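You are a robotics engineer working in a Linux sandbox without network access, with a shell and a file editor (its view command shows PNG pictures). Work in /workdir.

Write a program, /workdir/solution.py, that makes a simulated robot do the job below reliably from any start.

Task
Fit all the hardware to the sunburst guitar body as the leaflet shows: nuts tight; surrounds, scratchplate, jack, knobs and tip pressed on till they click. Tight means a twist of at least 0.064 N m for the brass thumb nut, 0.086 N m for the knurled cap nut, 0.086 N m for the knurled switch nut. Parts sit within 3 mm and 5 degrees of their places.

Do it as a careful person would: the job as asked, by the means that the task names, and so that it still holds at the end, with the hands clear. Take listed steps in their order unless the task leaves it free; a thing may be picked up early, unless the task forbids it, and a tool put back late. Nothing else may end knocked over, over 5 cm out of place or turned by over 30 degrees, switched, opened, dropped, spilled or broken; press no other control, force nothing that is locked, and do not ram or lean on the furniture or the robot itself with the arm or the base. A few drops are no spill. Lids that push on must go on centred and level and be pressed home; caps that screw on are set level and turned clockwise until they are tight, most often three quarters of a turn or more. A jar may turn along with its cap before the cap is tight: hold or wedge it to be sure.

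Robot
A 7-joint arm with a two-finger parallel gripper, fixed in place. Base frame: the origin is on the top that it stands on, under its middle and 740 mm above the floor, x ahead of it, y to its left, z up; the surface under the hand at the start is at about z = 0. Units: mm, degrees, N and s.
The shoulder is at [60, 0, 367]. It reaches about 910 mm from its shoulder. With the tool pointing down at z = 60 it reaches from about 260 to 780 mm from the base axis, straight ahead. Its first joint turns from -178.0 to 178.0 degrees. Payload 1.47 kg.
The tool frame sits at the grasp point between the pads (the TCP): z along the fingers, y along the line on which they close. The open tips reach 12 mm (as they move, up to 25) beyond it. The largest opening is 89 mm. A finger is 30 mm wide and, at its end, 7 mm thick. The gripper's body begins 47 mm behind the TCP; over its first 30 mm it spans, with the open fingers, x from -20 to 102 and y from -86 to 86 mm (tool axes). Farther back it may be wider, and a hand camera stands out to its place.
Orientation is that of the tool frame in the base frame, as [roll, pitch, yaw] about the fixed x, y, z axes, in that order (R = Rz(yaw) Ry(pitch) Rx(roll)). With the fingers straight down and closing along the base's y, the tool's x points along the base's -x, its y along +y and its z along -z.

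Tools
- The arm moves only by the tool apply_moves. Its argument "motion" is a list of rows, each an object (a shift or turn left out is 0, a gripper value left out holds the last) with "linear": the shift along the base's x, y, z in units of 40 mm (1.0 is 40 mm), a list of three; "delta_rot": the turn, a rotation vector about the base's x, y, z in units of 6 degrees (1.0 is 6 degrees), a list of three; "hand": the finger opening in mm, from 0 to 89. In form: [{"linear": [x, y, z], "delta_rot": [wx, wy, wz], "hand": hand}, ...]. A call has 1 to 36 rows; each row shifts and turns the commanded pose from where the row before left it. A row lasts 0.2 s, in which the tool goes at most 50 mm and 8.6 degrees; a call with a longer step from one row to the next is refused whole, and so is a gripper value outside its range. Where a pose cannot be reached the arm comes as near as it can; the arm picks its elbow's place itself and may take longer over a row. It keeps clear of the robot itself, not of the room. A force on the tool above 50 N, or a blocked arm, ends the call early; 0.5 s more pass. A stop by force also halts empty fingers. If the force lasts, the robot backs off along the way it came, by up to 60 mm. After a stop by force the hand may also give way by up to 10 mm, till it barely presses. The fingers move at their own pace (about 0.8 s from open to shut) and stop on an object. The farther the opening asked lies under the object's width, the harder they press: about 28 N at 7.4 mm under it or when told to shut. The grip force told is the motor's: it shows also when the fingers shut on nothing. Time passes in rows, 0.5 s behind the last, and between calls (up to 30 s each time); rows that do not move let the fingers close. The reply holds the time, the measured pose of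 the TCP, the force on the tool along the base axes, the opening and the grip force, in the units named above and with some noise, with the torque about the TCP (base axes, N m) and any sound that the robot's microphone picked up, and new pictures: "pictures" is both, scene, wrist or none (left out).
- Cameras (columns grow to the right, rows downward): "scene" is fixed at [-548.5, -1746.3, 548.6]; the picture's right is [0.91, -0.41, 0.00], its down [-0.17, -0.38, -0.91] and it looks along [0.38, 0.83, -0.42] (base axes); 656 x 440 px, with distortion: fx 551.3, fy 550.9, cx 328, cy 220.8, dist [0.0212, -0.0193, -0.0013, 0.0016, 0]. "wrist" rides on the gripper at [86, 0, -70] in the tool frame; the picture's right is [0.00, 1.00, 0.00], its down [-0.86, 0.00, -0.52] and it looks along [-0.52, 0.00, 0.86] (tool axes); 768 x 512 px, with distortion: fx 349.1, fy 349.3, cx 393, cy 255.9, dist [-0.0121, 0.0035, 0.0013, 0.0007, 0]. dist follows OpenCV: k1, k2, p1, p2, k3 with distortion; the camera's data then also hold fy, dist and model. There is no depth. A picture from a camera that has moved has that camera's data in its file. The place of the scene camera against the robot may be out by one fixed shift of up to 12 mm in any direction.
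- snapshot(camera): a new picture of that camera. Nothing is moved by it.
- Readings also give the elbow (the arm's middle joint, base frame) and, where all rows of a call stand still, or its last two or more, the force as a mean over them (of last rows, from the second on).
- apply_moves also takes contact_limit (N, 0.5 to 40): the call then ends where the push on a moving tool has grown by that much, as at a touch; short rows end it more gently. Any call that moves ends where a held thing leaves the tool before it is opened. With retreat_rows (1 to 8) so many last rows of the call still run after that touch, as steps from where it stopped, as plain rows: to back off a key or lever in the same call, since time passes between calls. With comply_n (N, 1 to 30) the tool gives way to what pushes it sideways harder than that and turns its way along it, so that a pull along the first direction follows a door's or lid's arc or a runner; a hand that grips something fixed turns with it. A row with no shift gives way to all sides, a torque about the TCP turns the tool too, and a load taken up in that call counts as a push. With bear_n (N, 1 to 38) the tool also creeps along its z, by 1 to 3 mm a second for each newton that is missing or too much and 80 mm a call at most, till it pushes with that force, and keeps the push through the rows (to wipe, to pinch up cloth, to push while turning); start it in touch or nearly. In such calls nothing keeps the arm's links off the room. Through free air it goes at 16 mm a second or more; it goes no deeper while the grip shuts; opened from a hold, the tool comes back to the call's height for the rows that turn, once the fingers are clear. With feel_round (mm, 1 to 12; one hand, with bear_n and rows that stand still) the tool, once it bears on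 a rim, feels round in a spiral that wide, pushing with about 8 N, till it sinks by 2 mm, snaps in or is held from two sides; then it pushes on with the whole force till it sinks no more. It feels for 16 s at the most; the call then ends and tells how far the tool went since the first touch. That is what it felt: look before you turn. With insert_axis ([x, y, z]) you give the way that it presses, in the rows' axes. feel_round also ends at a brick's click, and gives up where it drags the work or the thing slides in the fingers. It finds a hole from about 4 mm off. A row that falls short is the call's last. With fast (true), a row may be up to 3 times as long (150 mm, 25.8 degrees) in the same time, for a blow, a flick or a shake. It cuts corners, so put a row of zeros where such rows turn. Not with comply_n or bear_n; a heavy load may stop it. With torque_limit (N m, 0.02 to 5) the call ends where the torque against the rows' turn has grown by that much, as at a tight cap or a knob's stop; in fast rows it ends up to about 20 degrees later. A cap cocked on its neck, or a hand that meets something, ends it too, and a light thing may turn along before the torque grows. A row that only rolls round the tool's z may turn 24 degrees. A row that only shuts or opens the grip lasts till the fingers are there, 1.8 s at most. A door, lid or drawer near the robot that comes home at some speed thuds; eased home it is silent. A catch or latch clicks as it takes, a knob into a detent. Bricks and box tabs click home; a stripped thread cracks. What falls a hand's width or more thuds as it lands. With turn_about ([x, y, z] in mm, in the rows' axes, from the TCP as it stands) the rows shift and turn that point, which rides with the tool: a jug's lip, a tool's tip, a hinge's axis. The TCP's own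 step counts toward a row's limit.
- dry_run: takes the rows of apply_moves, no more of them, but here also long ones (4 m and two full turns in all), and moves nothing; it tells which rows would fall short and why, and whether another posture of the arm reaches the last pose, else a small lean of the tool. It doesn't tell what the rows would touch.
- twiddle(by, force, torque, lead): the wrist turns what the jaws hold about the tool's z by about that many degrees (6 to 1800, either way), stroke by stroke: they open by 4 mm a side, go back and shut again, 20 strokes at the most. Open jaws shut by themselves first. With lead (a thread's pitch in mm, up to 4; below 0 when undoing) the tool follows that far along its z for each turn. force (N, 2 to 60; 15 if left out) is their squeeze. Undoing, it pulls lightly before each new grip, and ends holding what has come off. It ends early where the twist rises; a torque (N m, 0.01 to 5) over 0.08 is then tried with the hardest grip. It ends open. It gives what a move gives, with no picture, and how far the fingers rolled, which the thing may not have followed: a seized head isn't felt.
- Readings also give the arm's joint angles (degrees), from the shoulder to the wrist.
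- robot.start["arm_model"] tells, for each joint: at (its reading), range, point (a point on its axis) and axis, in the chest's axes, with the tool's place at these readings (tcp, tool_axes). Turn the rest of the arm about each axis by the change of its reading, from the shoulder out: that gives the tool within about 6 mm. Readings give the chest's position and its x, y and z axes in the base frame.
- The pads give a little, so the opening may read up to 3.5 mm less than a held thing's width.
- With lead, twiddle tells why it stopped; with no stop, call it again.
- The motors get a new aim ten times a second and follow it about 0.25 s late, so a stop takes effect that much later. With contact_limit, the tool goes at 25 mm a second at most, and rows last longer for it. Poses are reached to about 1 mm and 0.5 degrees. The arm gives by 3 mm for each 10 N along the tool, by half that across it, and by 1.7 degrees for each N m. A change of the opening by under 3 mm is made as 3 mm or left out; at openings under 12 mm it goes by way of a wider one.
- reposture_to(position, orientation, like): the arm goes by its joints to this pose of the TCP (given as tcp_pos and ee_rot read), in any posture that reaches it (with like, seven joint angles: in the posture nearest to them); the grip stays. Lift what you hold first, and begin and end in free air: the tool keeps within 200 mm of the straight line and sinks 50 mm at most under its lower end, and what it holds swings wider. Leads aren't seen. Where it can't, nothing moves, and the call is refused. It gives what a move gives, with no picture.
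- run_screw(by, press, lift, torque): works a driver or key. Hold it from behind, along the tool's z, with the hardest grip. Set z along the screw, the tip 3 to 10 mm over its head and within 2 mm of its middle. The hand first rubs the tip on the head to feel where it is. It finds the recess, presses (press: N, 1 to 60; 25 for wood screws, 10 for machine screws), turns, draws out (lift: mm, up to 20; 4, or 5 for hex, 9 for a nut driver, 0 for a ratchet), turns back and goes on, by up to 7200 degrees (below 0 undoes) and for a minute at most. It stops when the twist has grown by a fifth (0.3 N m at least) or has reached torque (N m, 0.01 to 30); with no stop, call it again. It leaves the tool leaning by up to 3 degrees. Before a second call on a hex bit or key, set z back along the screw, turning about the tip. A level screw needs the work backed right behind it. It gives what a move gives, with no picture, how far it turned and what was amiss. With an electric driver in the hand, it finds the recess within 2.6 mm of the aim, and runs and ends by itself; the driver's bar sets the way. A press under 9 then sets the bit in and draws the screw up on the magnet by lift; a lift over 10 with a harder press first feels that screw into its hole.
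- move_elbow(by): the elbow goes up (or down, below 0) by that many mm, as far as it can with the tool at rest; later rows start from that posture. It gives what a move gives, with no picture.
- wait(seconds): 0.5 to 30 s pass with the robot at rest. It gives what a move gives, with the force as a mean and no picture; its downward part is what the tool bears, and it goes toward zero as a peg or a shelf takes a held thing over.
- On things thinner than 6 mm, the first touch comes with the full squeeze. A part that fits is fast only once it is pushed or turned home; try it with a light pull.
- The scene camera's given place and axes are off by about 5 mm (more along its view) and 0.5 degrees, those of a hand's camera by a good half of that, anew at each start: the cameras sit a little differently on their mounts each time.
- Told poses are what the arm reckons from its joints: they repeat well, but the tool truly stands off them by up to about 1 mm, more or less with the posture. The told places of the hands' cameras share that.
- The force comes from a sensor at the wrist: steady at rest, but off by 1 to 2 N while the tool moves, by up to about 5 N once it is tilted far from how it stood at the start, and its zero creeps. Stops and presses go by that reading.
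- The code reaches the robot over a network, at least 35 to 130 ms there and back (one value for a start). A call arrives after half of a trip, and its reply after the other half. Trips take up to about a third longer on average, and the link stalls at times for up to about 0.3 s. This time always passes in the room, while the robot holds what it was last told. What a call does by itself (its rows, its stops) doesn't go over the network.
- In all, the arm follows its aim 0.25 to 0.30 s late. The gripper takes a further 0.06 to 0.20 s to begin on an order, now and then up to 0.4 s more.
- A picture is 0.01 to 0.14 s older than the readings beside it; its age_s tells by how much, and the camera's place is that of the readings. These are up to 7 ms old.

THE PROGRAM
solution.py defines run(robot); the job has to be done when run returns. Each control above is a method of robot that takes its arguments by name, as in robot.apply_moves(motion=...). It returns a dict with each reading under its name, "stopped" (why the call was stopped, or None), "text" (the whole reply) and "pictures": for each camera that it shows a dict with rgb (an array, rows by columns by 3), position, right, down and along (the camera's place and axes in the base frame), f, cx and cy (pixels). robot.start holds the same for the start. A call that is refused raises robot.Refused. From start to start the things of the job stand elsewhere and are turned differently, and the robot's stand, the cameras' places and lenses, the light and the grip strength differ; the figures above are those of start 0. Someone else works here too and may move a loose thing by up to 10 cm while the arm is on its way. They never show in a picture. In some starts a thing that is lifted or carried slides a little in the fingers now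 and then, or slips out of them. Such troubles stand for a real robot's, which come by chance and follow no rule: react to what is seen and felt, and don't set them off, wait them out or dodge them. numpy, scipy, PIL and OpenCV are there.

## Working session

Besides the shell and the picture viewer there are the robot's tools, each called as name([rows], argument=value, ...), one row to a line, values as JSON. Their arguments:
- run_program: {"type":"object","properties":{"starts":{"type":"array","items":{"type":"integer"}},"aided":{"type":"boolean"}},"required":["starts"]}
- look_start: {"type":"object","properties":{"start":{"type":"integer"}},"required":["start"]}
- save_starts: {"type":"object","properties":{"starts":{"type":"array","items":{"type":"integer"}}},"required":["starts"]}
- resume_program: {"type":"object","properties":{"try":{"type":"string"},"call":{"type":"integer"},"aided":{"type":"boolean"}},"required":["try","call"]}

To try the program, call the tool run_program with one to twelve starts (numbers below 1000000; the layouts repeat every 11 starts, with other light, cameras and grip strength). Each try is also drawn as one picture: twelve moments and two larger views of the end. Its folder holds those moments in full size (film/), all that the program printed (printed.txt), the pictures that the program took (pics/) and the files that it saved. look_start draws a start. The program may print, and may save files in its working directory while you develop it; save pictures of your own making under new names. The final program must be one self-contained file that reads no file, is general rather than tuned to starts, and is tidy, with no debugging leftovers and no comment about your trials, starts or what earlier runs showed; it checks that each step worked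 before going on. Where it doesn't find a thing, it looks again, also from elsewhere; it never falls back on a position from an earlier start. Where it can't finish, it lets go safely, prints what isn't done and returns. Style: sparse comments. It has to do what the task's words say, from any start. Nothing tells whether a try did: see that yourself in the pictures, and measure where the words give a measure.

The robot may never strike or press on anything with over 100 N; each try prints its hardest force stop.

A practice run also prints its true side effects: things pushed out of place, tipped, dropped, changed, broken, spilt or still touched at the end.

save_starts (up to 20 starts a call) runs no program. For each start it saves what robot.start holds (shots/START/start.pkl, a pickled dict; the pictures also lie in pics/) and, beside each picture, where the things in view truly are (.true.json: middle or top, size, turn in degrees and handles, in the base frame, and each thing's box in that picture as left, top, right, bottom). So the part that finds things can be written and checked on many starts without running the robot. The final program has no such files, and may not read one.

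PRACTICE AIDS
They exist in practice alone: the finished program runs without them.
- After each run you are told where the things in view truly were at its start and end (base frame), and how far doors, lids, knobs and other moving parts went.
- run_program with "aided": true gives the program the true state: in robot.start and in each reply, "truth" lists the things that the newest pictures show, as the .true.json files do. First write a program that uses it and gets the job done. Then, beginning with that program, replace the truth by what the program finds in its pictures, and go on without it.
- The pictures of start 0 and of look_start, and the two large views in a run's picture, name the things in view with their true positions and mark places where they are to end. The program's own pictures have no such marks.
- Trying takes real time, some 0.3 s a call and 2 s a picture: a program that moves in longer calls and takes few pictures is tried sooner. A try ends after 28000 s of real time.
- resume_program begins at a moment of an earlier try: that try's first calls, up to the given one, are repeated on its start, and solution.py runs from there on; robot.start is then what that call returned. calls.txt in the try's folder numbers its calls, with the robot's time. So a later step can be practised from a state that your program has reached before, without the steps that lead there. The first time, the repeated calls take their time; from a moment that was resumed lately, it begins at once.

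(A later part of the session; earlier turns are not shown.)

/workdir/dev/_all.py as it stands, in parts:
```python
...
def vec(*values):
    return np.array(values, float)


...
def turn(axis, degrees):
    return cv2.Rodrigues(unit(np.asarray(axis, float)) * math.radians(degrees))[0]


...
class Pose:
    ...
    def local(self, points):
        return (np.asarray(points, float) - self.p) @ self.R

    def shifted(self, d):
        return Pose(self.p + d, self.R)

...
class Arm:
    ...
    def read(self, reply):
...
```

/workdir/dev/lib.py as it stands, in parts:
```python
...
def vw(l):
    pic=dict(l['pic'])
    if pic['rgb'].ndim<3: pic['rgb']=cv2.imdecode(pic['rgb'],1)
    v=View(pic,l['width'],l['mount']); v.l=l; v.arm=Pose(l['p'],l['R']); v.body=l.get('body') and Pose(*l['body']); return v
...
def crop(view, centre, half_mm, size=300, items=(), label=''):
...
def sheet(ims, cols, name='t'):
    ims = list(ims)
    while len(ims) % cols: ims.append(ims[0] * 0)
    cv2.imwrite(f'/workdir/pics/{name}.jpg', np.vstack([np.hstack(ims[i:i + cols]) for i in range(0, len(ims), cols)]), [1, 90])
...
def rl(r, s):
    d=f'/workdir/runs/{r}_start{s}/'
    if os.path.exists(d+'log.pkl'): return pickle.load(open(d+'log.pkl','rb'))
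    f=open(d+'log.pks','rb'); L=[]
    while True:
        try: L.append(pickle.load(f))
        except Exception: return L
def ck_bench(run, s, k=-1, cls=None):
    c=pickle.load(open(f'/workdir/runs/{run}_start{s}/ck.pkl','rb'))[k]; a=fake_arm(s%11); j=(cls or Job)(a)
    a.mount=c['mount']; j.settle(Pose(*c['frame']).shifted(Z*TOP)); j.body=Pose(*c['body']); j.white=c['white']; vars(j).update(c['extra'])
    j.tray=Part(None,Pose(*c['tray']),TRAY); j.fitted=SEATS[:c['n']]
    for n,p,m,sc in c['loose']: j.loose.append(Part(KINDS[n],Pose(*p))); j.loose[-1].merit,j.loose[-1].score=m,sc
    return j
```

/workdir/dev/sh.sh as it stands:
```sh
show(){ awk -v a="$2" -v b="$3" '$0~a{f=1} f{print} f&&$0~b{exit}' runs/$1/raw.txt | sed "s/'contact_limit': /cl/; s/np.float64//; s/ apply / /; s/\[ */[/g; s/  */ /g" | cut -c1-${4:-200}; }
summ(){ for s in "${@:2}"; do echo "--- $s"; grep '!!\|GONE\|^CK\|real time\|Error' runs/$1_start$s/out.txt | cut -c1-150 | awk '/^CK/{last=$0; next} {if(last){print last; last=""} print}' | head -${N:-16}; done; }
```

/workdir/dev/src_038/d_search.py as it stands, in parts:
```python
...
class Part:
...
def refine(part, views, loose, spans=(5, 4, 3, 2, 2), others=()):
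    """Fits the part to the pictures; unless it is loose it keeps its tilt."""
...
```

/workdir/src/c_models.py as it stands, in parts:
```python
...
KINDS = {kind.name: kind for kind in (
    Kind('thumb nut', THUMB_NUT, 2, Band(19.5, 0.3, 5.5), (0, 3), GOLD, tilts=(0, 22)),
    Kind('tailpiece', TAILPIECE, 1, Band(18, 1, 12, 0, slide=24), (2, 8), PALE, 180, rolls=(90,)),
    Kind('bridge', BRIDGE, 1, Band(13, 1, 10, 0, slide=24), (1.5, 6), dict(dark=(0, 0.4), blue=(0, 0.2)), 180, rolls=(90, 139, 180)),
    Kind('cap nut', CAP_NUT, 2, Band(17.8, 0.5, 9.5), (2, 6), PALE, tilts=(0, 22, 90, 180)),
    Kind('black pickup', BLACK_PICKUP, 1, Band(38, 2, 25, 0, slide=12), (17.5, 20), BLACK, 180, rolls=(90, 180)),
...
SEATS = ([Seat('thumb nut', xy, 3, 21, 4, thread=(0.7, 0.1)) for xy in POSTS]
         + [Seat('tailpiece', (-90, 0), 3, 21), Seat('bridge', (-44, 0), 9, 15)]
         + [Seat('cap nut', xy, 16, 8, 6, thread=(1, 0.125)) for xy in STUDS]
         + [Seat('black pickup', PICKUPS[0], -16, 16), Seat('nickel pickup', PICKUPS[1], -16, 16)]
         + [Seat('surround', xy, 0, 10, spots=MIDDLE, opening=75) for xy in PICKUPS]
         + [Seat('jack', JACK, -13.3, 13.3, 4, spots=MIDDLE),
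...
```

```bash
cd /workdir; cat > /tmp/v2.py <<'E'
exec(open('/workdir/dev/lib.py').read())
L=rl('039',89); j=ck_bench('039',89,2); K=KINDS['tailpiece']
b=[p for p in j.loose if p.kind is K][0]; print(j.frame.local(b.centre), b.score, b.merit)
T=[t for t in L[52]['truth'] if 'tailp' in t['name']][0]; print(T)
c=vec(*T['centre']); est=Pose(j.frame(vec(272.1,109.4,0)),turn(Z,b.pose.yaw))
ims=[crop(vw(L[i]),c,80,400,[(K.shape,est)],str(i)) for i in (50,51,52)]
j.body=Pose(*L[58]['body']); s=SEATS[2]
ims+=[crop(vw(L[i]),j.body(s.place.p)+Z*h,80,400,[(K.shape,j.body@s.place)]*(i==58),str(i)) for i,h in ((54,50),(55,35),(58,0))]
sheet(ims,3)
V=[vw(L[i]) for i in (50,51,52)]
for d in range(-6,25,3):
    p=Part(K,est.shifted(j.frame.R@Y*d)); refine(p,V,False,(3,2,2)); print(d,round(p.score,2),j.frame.local(p.centre).round(1),end='; ')
E
OMP_NUM_THREADS=1 python3 /tmp/v2.py; grep -n "TAILPIECE\|^BRIDGE\|LYING" src/c_models.py | head -5; sed -n '/^def refine/,/^def polish/p' src/d_search.py; grep -ah "inspect.*tailpiece" runs/03[2-9]*/out.txt | grep -av ROLL | awk '{for(i=1;i<=NF;i++) if($i ~ /^s0\./) printf "%s ", $i}'
```

```text
[283.21  74.26   6.43] 0.6241557783255275 2.585662233248761
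{'name': 'guitar tailpiece', 'centre': [412.0, -154.0, 7.0], 'size': [18.0, 102.0, 13.0], 'yaw': 89.0, 'tilt': 0, 'foot_top_z': [0.0, 13.0]}
-6 0.38 [272.1 104.    5.1]; -3 0.4 [272.1 107.2   5.1]; 0 0.42 [272.1 109.7   5.1]; 3 0.44 [272.2 112.6   5.1]; 6 0.44 [272.2 115.6   5.1]; 9 0.47 [272.2 118.5   5.1]; 12 0.48 [272.3 120.9   5.2]; 15 0.68 [272.3 126.5   5.2]; 18 0.68 [272.3 126.6   5.2]; 21 0.48 [272.3 129.5   5.1]; 24 0.47 [272.4 132.8   5.1]; 47:BRIDGE = Shape([(0, 10.5, box(12.6, 89.6, r=5))], [(0, 10.5, circle(2.1, 0, y)) for y in (-37, 37)], [(10.5, box(8, 63))])
48:LYING_BRIDGE = Shape([(0, 10, box(12.8, 89.6, r=6)), (10, 13.2, box(3, 61))], [(0, 10, circle(2.1, 0, y)) for y in (-37, 37)],
50:TAILPIECE = Shape([(0, 13, box(18, 102, r=7))], [(0, 13, circle(4.3, 0, y)) for y in (-41, 41)])
91:        self.mirrors = shape in (TAILPIECE, BRIDGE, CAP_NUT, NICKEL_PICKUP, JACK_CUP, SWITCH_NUT)
100:        shape = Rolled(LYING_BRIDGE if self.shape is BRIDGE else self.shape, turn(Y, -roll) @ turn(Z, self.band.sides[0] + 90))
def refine(part, views, loose, spans=(5, 4, 3, 2, 2), others=()):
    """Fits the part to the pictures; unless it is loose it keeps its tilt."""
    if part.kind.period:
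        spins = np.eye(3) if loose else [Z]
    else:
        spins = part.pose.R.T[:2] if loose else np.zeros((0, 3))
    free = np.vstack([np.eye(6)[:3], np.c_[np.zeros((len(spins), 3)), spins]])
    part.pose, part.score = fit(part.shape, part.pose, views, spans, free, others, (0.05,) * 3 + (0.02,) * 3)
    return part


def polish(part, views, fallen=False):
s0.69 s0.72 s0.59 s0.53 s0.57 s0.30 s0.31 s0.55 s0.68 s0.68 s0.53 s0.63 s0.70 s0.68 s0.68 s0.65 s0.72 s0.59 s0.71 s0.43 s0.68 s0.27 s0.30 s0.33 s0.64 s0.68 s0.59 s0.63 s0.65 s0.62 s0.62 s0.63 s0.62 s0.64 s0.64 s0.67 s0.71 s0.59 s0.73 s0.69 s0.69 s0.72 s0.69 s0.59 s0.59 s0.59 s0.68 s0.65 s0.64 s0.67 s0.62 s0.74 s0.63 s0.74 s0.67 s0.65 s0.66 s0.71 s0.60 s0.62 s0.60 s0.62 s0.68 s0.67 s0.61 s0.69 s0.73 s0.41 s0.75 
```

View /workdir/pics/t.jpg

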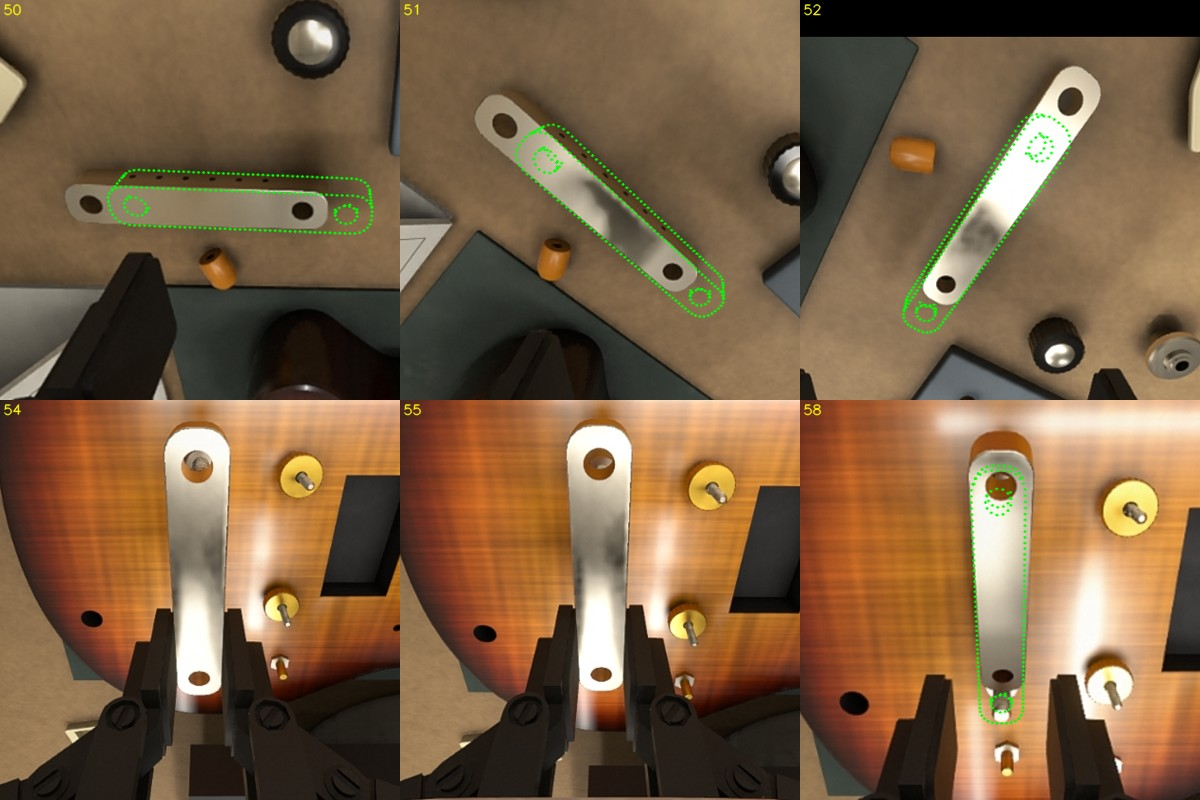

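```bash
cd /workdir; for s in 76 82 0 75; do echo "-- $s"; grep -a "insert\|press\|gap\|spring\|!!" runs/039_start$s/out.txt | cut -c1-150 | head -16; done; . dev/sh.sh; show 039_start0 '## insert' '## press' 170 | grep -v dry_run | tail -6;  show 039_start82 '## insert' 'spring' 170 | grep "bear_n\|snap"
```

```text
-- 76
  insert off [-0.8 -0.7  1.6] F[-0.2 -1.8  7. ] clicks 0
  press clicks 1 stages [(4, 32.6, 0), (16, 31.1, 1)]
  gap v41 -0.6 [true-est [-0.6 -1.   0.5] t2]
  spring r278 slope 0 Fz 17.8 Fr -5.3 Ft -0.3 moved -0.1
  spring r278 slope 0.15 Fz 17.9 Fr -5.0 Ft -1.2 moved -0.2
  spring r278 slope 0.3 Fz 18.0 Fr -3.5 Ft 0.1 moved -0.1
  spring r444 slope 0 Fz 14.9 Fr -6.8 Ft 0.1 moved 0.0
  spring r445 slope 0.15 Fz 13.7 Fr -4.7 Ft 0.0 moved 0.0
  spring r444 slope 0.3 Fz 12.4 Fr -2.5 Ft 0.4 moved 0.1
-- 82
  insert off [-0.4 -0.1  5.4] F[-1.1 -1.1  7.7] clicks 0
  press clicks 0 stages [(4, 35.5, 0), (16, 35.3, 0), (26, 35.4, 0)]
  gap v55 4.4 [true-est [-0.4  0.1  4.5] t1]
  press clicks 0 stages [(4, 35.0, 0), (15, 35.1, 0), (25, 35.2, 0)]
  gap v59 3.9 [true-est [-0.2  0.   3.5] t2]
  press clicks 1 stages [(4, 33.8, 0), (15, 33.7, 0), (25, 33.5, 0), (36, 31.3, 1)]
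  gap v60 -0.5 [true-est [-0.6 -0.   0.5] t3]
  spring r323 slope 0 Fz 17.8 Fr -5.5 Ft 0.0 moved 0.0
  spring r323 slope 0.15 Fz 16.0 Fr -3.1 Ft 0.2 moved 0.0
  spring r323 slope 0.3 Fz 16.0 Fr -3.6 Ft 0.1 moved -0.2
  spring r440 slope 0 Fz 14.7 Fr -6.4 Ft 0.3 moved 0.1
  spring r440 slope 0.15 Fz 13.4 Fr -3.7 Ft 0.1 moved 0.1
  spring r440 slope 0.3 Fz 12.2 Fr -2.4 Ft 0.0 moved 0.0
-- 0
  insert off [-0.9 -1.9  4.6] F[-0.8  0.2  7.3] clicks 0
  press clicks 0 stages [(4, 36.3, 0), (16, 36.1, 0), (25, 35.9, 0)]
  gap v50 5.1 [true-est [ 0.3 -0.4  5.5] t2]
  press clicks 0 stages [(4, 36.1, 0), (16, 36.0, 0), (26, 35.9, 0)]
  gap v54 4.8 [true-est [ 0.3 -0.5  4.5] t1]
  press clicks 0 stages [(4, 36.0, 0), (15, 36.0, 0), (25, 35.8, 0), (36, 35.4, 0)]
  gap v58 4.2 [true-est [ 0.6 -0.4  4.5] t2]
  press clicks 0 stages [(4, 35.7, 0), (15, 35.7, 0), (25, 35.6, 0), (35, 35.4, 0)]
  gap v62 4.4 [true-est [ 0.1 -0.4  4.5] t1]
  !! mount t421 v62: the tip is not home and fast
  !! drag t568 v79: the guitar did not slide
  insert off [-0.1 -0.3  5. ] F[-1.6 -0.1  7.6] clicks 0
  press clicks 0 stages [(4, 36.3, 0), (15, 36.1, 0), (25, 36.0, 0)]
  gap v91 5.1 [true-est [ 0.5 -0.6  5.5] t2]
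  press clicks 0 stages [(4, 36.1, 0), (15, 36.1, 0), (25, 36.0, 0)]
  gap v95 5.2 [true-est [ 0.4 -0.6  4.5] t3]
-- 75
  insert off [ 1.5 -0.3  3.7] F[-0.5 -0.1  7.5] clicks 0
  press clicks 0 stages [(4, 35.1, 0), (15, 35.2, 0), (25, 35.2, 0)]
  gap v47 3.7 [true-est [ 1.  -1.1  4.5] t2]
  press clicks 0 stages [(4, 35.0, 0), (15, 35.1, 0), (25, 35.2, 0)]
  gap v51 2.6 [true-est [ 0.8 -0.8  4.5] t2]
  press clicks 0 stages [(4, 35.0, 0), (15, 35.0, 0), (25, 35.0, 0), (35, 35.1, 0)]
  gap v52 1.0 [true-est [ 0.7 -0.9  4.5] t2]
  press clicks 0 stages [(4, 35.0, 0), (15, 35.0, 0), (25, 35.0, 0), (35, 35.0, 0)]
  gap v53 0.2 [true-est [ 0.6 -0.8  4.5] t1]
  !! mount t435 v53: the tip is not home and fast
  !! drag t582 v70: the guitar did not slide
  insert off [-0.1 -0.3  5.2] F[ 0.  -0.2  7.8] clicks 0
  press clicks 0 stages [(4, 35.3, 0), (15, 35.4, 0), (25, 35.5, 0)]
  gap v82 3.0 [true-est [ 0.5 -1.2  4.5] t2]
  press clicks 0 stages [(4, 34.9, 0), (15, 35.0, 0), (25, 35.1, 0)]
  gap v86 3.1 [true-est [ 0.1 -1.   4.5] t2]
```

```bash
cd /workdir; for s in 90 80; do echo "-- $s"; grep -av "spot_guitar\|look_about\|add_missing" runs/039_start$s/out.txt | cut -c1-130 | sed -n '3,16p'; done
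```

```text
-- 90
== spoil
  inspect v35 scratchplate GONE
  inspect v42 scratchplate  [535.4 132.3   6.3] t0 s0.70 [true-est [1.2 0.3 0.7] t0]
  take scratchplate lean 0>0 roll -12 bite 6.0 w40.3 miss [-0.1  0.   0.9]
  lay [549.8 130.    6.7] t0
  inspect v48 scratchplate  [548.7 128.8   6.3] t0 s0.67 [true-est [0.8 0.8 0.7] t0]
  take scratchplate lean 0>0 roll -93 bite 6.0 w40.3 miss [ 0.4  0.  -0.4]
  lay [550.1 130.3   6.6] t0
  inspect v54 scratchplate  [549.7 129.7   6.3] t0 s0.67 [true-est [-0.2  0.9  0.7] t0]
  take scratchplate lean 0>0 roll -85 bite 6.0 w40.3 miss [-0.1  0.   0.2]
  !! lay t342 v55: the part has left the fingers
  inspect v64 scratchplate  [519.9 108.5   6.3] t0 s0.70 [true-est [0.5 0.1 0.7] t0]
  take scratchplate lean 0>0 roll -11 bite 6.0 w40.3 miss [-0.   0.   0.5]
  lay [550.1 130.4   6.2] t0
-- 80
== spoil
  inspect v34 scratchplate  [438.  139.9   6.3] t0 s0.71 [true-est [ 0.7 -0.3  0.7] t0]
  take scratchplate lean 0>0 roll -20 bite 6.0 w40.2 miss [-0.2  0.   0.2]
  lay [530.1 129.9   6.5] t0
  inspect v40 scratchplate  [529.5 130.3   6.3] t0 s0.74 [true-est [ 0.3 -0.2  0.7] t0]
  take scratchplate lean 0>0 roll -93 bite 6.0 w40.2 miss [ 0.7  0.  -0.4]
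  lay [528.9 130.5   6.8] t0
  inspect v46 scratchplate  [528.3 130.5   6.3] t0 s0.72 [true-est [ 0.8 -1.1  0.7] t0]
  take scratchplate lean 0>0 roll -85 bite 6.0 w40.2 miss [-0.3  0.   0.6]
  lay [530.2 130.    6.5] t0
  inspect v52 scratchplate  [529.5 130.    6.3] t0 s0.76 [true-est [ 1.1 -0.6  0.7] t0]
  take scratchplate lean 0>0 roll -93 bite 6.0 w40.2 miss [ 0.1  0.  -0.3]
  lay [530.1 130.5   7.5] t0
  inspect v58 scratchplate  [529.5 130.3   6.3] t0 s0.72 [true-est [ 0.3 -0.2  0.7] t0]
```

```bash
cd /workdir; . dev/sh.sh; show 039_start0 'mount t421' 'drag t568' 190 | grep -av "dry_run\|repos\|pictures" | cut -c1-190 | tail -22
```

```text
243 t475 1 20.6 -> [150. 75.9 98.8] [-180. -1.2 55.2] F [0.1 0.4 0.3] Mz 0.01 w 20.4 [0 0 -6 153 2 26 -62]
246 t480 10 [0.2 0.1 -45.7] {cl6.0} -> [148. 77.4 59.3] [-180. -0.1 0.1] F [0. 0.6 0.5] Mz 0.02 w 20.4 [-5 8 0 153 0 19 -5]
247 t482 5 [0.7 -0.3 -9.2] {cl4.0} -> [148.5 78.4 50.2] [-179.9 0. 0. ] F [0.3 0.6 0.5] Mz 0.02 w 20.4 [-5 10 0 152 0 17 -5]
248 t483 1 3.5999999999999996 -> [148.4 78.7 50.4] [179.6 0.1 0. ] F [0.3 0.3 0.6] Mz 0.01 w 11.6 [-5 10 0 152 -1 18 -4]
249 t486 11 [0. 0. 54.7] {cl8} -> [148.6 78.7 105.3] [179.6 0.1 0. ] F [0. 0.7 0.5] Mz 0.01 w 11.6 [-5 -1 0 152 -1 29 -4]
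## take tip lean 0>0 roll 5 bite 7.8 w11.6 miss [-0.3 0. 0.1]
257 t497 10 [-0.4 0.3 -45.6] {cl5} -> [489.6 170.2 -4.9] [179.7 0.3 49.8] F [-0.1 0.4 0.2] Mz 0.01 w 11.6 [-40 47 0 100 -1 33 -89]
258 t499 6 [-0.2 -0.2 -11.9] {cl3} -> [490.1 170.4 -12.9] [179.8 -0.2 50.3] F [-0.3 0.2 0.8] Mz 0.01 w 11.6 stopped in row 6: CONTACT [-41 48 1 99 -1 33 -90]
259 t500 1 29.6 -> [490.1 170.4 -13. ] [179.8 -0.2 50.3] F [-0.2 0.3 0.3] Mz 0.01 w 30.0 [-41 48 1 99 -1 33 -90]
260 t503 11 [0. 0. 54.2] {cl15.0} -> [489.7 170.2 40.6] [179.8 -0.2 50.3] F [0.1 0.5 0.3] Mz 0.02 w 30.0 [-41 41 1 101 -1 38 -90]
## lay [490.3 170.5 9.3] t0
261 t505 1 20.0 -> [489.7 170.2 40.5] [179.8 -0.2 50.3] F [0. 0.5 0.3] Mz 0.02 w 20.0 [-41 41 1 101 -1 38 -90]
265 t513 13 [0.6 0.5 -60.9] {cl6.0} -> [0.2 7.1 24.8] [179.9 18.1 0.1] F [-0.2 0.5 0. ] Mz 0.03 w 20.0 [18 17 2 147 10 34 11]
266 t515 5 [0.6 0.2 -9. ] {cl4.0} -> [0.3 7.9 17.5] [-179.7 17.9 0.2] F [-0.5 0.7 0.7] Mz 0.04 w 20.0 stopped in row 5: CONTACT [17 18 2 146 10 33 10]
267 t518 9 [-0.1 42.5 0. ] {cl36} -> [-33.4 6.8 18.1] [179.2 17.9 -0.1] F [-0.5 -18.1 7.2] Mz 0.32 w 24.0 [21 19 4 144 10 34 16]
268 t520 2 [-0. 8.8 0. ] {cl36} -> [-43.5 6.4 18.2] [179.3 18.2 -0.3] F [-0.9 -16. 7.5] Mz 0.26 w 24.4 [22 20 4 143 10 34 17]
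269 t522 2 [-1.5 -7.5 0.7] -> [-40.7 6.6 20.2] [179.6 17.6 -0.1] F [-0.6 -1.4 3.2] Mz 0.06 w 18.8 stopped in row 2: the held thing left the tool [21 19 5 144 10 34 16]
270 t523 1 [0. -2.5 0. ] -> [-39. 6.6 20.5] [179.9 17.4 0.2] F [-0.6 0.5 4.3] Mz 0.02 w 22.4 [21 19 5 144 11 33 16]
271 t527 14 [0. 0. 65.3] {cl15.0} -> [0.2 7.1 85.4] [179.9 17.5 0.1] F [-0.2 1.2 0.2] Mz 0.06 w 20.8 [21 7 4 145 10 45 17]
272 t528 1 89.0 -> [0.3 6.1 85. ] [179.9 17.6 0.1] F [-0.3 0.9 0. ] Mz 0.06 w 88.8 [21 7 4 145 10 45 17]
## spot_guitar [-15.3 0.4 45. ] -0.1
## !! drag t568 v79: the guitar did not slide
```

```bash
cd /workdir; grep -a "drag\|spot_guitar" runs/039_start0/out.txt runs/039_start75/out.txt | head -14 | cut -c1-120; grep -ah "drag" runs/03[4-8]*/out.txt | grep -a '!!' | wc -l;  grep -ah "  drag" runs/03[4-8]*/out.txt | wc -l; . dev/sh.sh; show 039_start75 'mount t435' 'drag t582' 190 | grep -av "dry_run\|repos\|pictures" | cut -c1-150 | tail -10
```

```text
runs/039_start0/out.txt:  spot_guitar [-0.  0. 45.] 0.0
runs/039_start0/out.txt:  spot_guitar [-15.3   0.4  45. ] -0.1
runs/039_start0/out.txt:  !! drag t568 v79: the guitar did not slide
runs/039_start0/out.txt:  spot_guitar [-15.4   0.5  45. ] -0.1
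runs/039_start0/out.txt:  spot_guitar [-15.5   0.4  45. ] -0.1
runs/039_start0/out.txt:  spot_guitar [ 2.1  1.8 45. ] 0.2
runs/039_start0/out.txt:  !! drag t928 v120: the guitar did not slide
runs/039_start0/out.txt:  spot_guitar [ 2.   1.8 45. ] 0.2
runs/039_start0/out.txt:  spot_guitar [ 2.2  1.9 45. ] 0.2
runs/039_start0/out.txt:  spot_guitar [-14.4   2.5  45. ] -0.0
runs/039_start0/out.txt:  !! drag t1291 v161: the guitar did not slide
runs/039_start0/out.txt:  spot_guitar [-14.5   2.5  45. ] 0.0
runs/039_start75/out.txt:  spot_guitar [ 0.9 -0.4 45. ] -0.4
runs/039_start75/out.txt:  spot_guitar [-12.8  -0.2  45. ] -0.5
60
70
256 t529 13 [1.4 0.3 -60.9] {cl6.0} -> [-0.4 7.6 24.8] [179.6 18.1 44.7] F [0.3 0.3 0.4] Mz -0.01 w 20.0 [55 16 17 149 6 32 22]
257 t531 5 [0.3 -0.2 -9. ] {cl4.0} -> [-0. 8.1 17.3] [-179.7 18.3 45.5] F [0. 0.1 0.7] Mz 0.01 w 20.0 stopped in row 5: CONTACT [54 18 17 149 6 30 21]
258 t534 9 [-30. 30.1 0. ] {cl36} -> [-34.2 7.4 17.7] [179.2 18.4 45.1] F [11.3 -12. 5.2] Mz 0.21 w 22.4 [58 20 18 146 5 32 27]
259 t536 2 [-5.8 5.9 0. ] {cl36} -> [-42.8 7.1 17.8] [179.2 18.5 44.9] F [10.5 -11.4 5.1] Mz 0.18 w 24.0 [59 20 19 145 5 32 28]
260 t538 2 [5. -6.3 0.5] -> [-40.3 6.9 19.9] [179.9 18.2 45. ] F [0.9 -1.1 2.5] Mz -0.01 w 18.8 stopped in row 2: the held thing left the tool [58 20 
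261 t539 1 [1.8 -1.8 0. ] -> [-39.7 7.4 21. ] [-179.9 18.1 45.2] F [-1.8 0. 5.7] Mz 0.03 w 17.6 [58 19 19 146 6 32 26]
262 t542 13 [0. 0. 64.8] {cl15.0} -> [1.9 6.7 83.8] [180. 18.1 45. ] F [-0.4 -0.2 0.1] Mz -0.01 w 20.0 [56 6 22 146 11 43 24]
263 t544 1 89.0 -> [1.8 7. 83.9] [180. 18.1 45. ] F [-0.2 0.2 0.1] Mz 0.0 w 88.8 [56 6 22 146 11 43 24]
## spot_guitar [-12.8 -0.2 45. ] -0.5
## !! drag t582 v70: the guitar did not slide
```

```bash
cd /workdir; . dev/sh.sh; grep -a "!! drag" runs/03[4-8]*/out.txt | sed 's/t[0-9]* v[0-9]*//' | sort | uniq -c; grep -a "  drag" runs/038*/out.txt | cut -c1-80 | head -30;  show 038_start78 'cl36\|limit.: 36' '## drag' 190 | head -0; grep -a -B4 -A9 "contact_limit': 36" runs/038_start78/raw.txt | grep -av "dry_run\|repos\|pictures" | sed 's/  */ /g' | cut -c1-170 | head -14
```

```text
      1 runs/034_start37/out.txt:  !! drag : the guitar did not slide
      2 runs/034_start38/out.txt:  !! drag : the guitar did not slide
     10 runs/034_start42/out.txt:  !! drag : the fingers have no room at the surround
      2 runs/034_start43/out.txt:  !! drag : the guitar did not slide
      1 runs/035_start45/out.txt:  !! drag : the guitar did not slide
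     13 runs/035_start47/out.txt:  !! drag : the fingers have no room at the black pickup
      1 runs/035_start49/out.txt:  !! drag : a part has moved
     13 runs/035_start49/out.txt:  !! drag : the guitar did not slide
      1 runs/035_start52/out.txt:  !! drag : a part has moved
     13 runs/035_start52/out.txt:  !! drag : the fingers have no room at the surround
      1 runs/038_start75/out.txt:  !! drag : a part has moved
      1 runs/038_start75/out.txt:  !! drag : the guitar did not slide
      1 runs/038_start78/out.txt:  !! drag : the guitar did not slide
runs/038_start74/out.txt:  drag -110 True dragged -110.6
runs/038_start74/out.txt:  drag 111 True dragged -0.2
runs/038_start75/out.txt:  drag -95 True dragged -108.7
runs/038_start75/out.txt:  drag 109 True dragged 0.6
runs/038_start75/out.txt:  drag -181 True dragged -185.5
runs/038_start75/out.txt:  drag 116 True dragged -70.4
runs/038_start75/out.txt:  drag 70 True dragged -2.3
runs/038_start75/out.txt:  drag -38 True dragged -39.8
runs/038_start76/out.txt:  drag -40 True dragged -39.9
runs/038_start76/out.txt:  drag 40 True dragged -0.1
runs/038_start76/out.txt:  drag -110 True dragged -107.7
runs/038_start76/out.txt:  drag 108 True dragged 0.9
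runs/038_start77/out.txt:  drag -110 True dragged -110.8
runs/038_start77/out.txt:  drag 111 True dragged -0.7
runs/038_start78/out.txt:  drag 66 True dragged -2.5
runs/038_start78/out.txt:  drag -167 True dragged -170.6
runs/038_start78/out.txt:  drag 121 True dragged -51.3
runs/038_start78/out.txt:  drag 51 True dragged -0.0
runs/038_start80/out.txt:  drag -100 True dragged -100.1
runs/038_start80/out.txt:  drag 100 True dragged -1.7
runs/038_start80/out.txt:  drag -168 True dragged -172.3
runs/038_start80/out.txt:  drag 172 True dragged -2.5
runs/038_start81/out.txt:  drag -100 True dragged -99.8
runs/038_start81/out.txt:  drag -70 True dragged -168.3
runs/038_start81/out.txt:  drag 168 True dragged -1.9
runs/038_start81/out.txt:  drag -168 True dragged -172.6
runs/038_start81/out.txt:  drag 133 True dragged -40.5
runs/038_start81/out.txt:  drag 40 True dragged -1.9
runs/038_start82/out.txt:  drag -110 True dragged -110.1
runs/038_start82/out.txt:  drag 110 True dragged -1.5
171 t470 apply 13 [ -0.1 0.1 -60.7] {'contact_limit': 6.0} -> [ 0.8 7.9 23.9] [-179.9 18.3 -0.1] F [-0.2 0.4 -0.7] Mz 0.03 w 20.5 [ 37 12 -12 156 20 31 6]
172 t472 apply 5 [-0.2 0.8 -8.1] {'contact_limit': 4.0} -> [-1.2 8.2 17.3] [-180. 18. -0.4] F [-0.3 0.3 -0.5] Mz 0.04 w 20.5 stopped in row 5: CONTACT [ 37 13 -12 155 21 
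173 t475 apply 19 [ 0.4 92.5 0. ] {'contact_limit': 36} -> [-40.2 6.6 18.7] [179.5 18.2 -0.2] F [-1.2 0.2 6.7] Mz -0.02 w 20.5 stopped in row 12: CONTACT [ 40 15 -8 152 2
174 t477 apply 11 [ 0.2 53.5 0. ] {'contact_limit': 36} -> [-46.3 7.7 19.8] [179.8 18.1 -0.6] F [-1.1 0.2 3.3] Mz 0.02 w 21.2 stopped in row 5: CONTACT [ 40 15 -8 152 23 
175 t480 apply 10 [ 0.2 47.4 0. ] {'contact_limit': 36} -> [-83.6 5.4 16.3] [178.7 18.6 -1.1] F [ -0.4 -18.5 4.2] Mz 0.05 w 22.7 [ 43 18 -6 147 23 33 17]
176 t482 apply 3 [ 0. 10.1 0. ] {'contact_limit': 36} -> [-95.2 5.7 17.3] [178.8 18.5 -1.1] F [ -2.3 -14.8 7. ] Mz 0.22 w 24.5 [ 44 18 -5 146 23 33 18]
177 t484 apply 2 [-2.5 -8.6 0. ] -> [-93.8 5. 18. ] [179.8 18. -0.4] F [-1.3 -1.5 3.5] Mz 0.0 w 22.0 [ 43 18 -4 147 24 32 17]
178 t485 apply 1 [-0. -2.5 0. ] -> [-92. 5.6 19.6] [179.9 17.9 -0.6] F [-0.7 -0.8 1.9] Mz 0.03 w 21.2 stopped in row 1: the held thing left the tool [ 43 17 -4 147 24 32 
179 t489 apply 14 [ 0. 0. 66.2] {'contact_limit': 15.0} -> [-0.4 5.5 84.3] [179.9 17.9 -0.5] F [-0.5 0.3 -1.2] Mz 0.02 w 19.4 [ 43 4 -6 148 17 43 24]
180 t490 apply 1 89.0 -> [-0.5 5.8 84.4] [-180. 17.9 -0.5] F [-0.2 0.5 -1.1] Mz 0.03 w 88.9 [ 43 4 -6 148 17 43 24]
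--
658 t1762 apply 10 [ -0.7 -0.8 -46.3] {'contact_limit': 6.0} -> [-89.4 -0.3 39.7] [-180. 0. -1.] F [-0.8 -0.1 -0.8] Mz 0.01 w 30.2 [ 41 12 8 152 -7 15 56]
659 t1764 apply 5 [ 0.3 0.6 -9.2] {'contact_limit': 4.0} -> [-90.3 -0.1 30.5] [180. 0. -1.5] F [-0.4 -0.2 -1.2] Mz 0.01 w 30.2 [ 42 15 7 152 -8 14 58]
660 t1765 apply 1 0.0 -> [-91.2 -0.3 30.4] [-179.9 0. -1.1] F [ 0.2 2.5 -1. ] Mz 0.19 w 18.0 [ 42 15 7 152 -8 13 57]awk: warning: escape sequence `\|' treated as plain `|'
```

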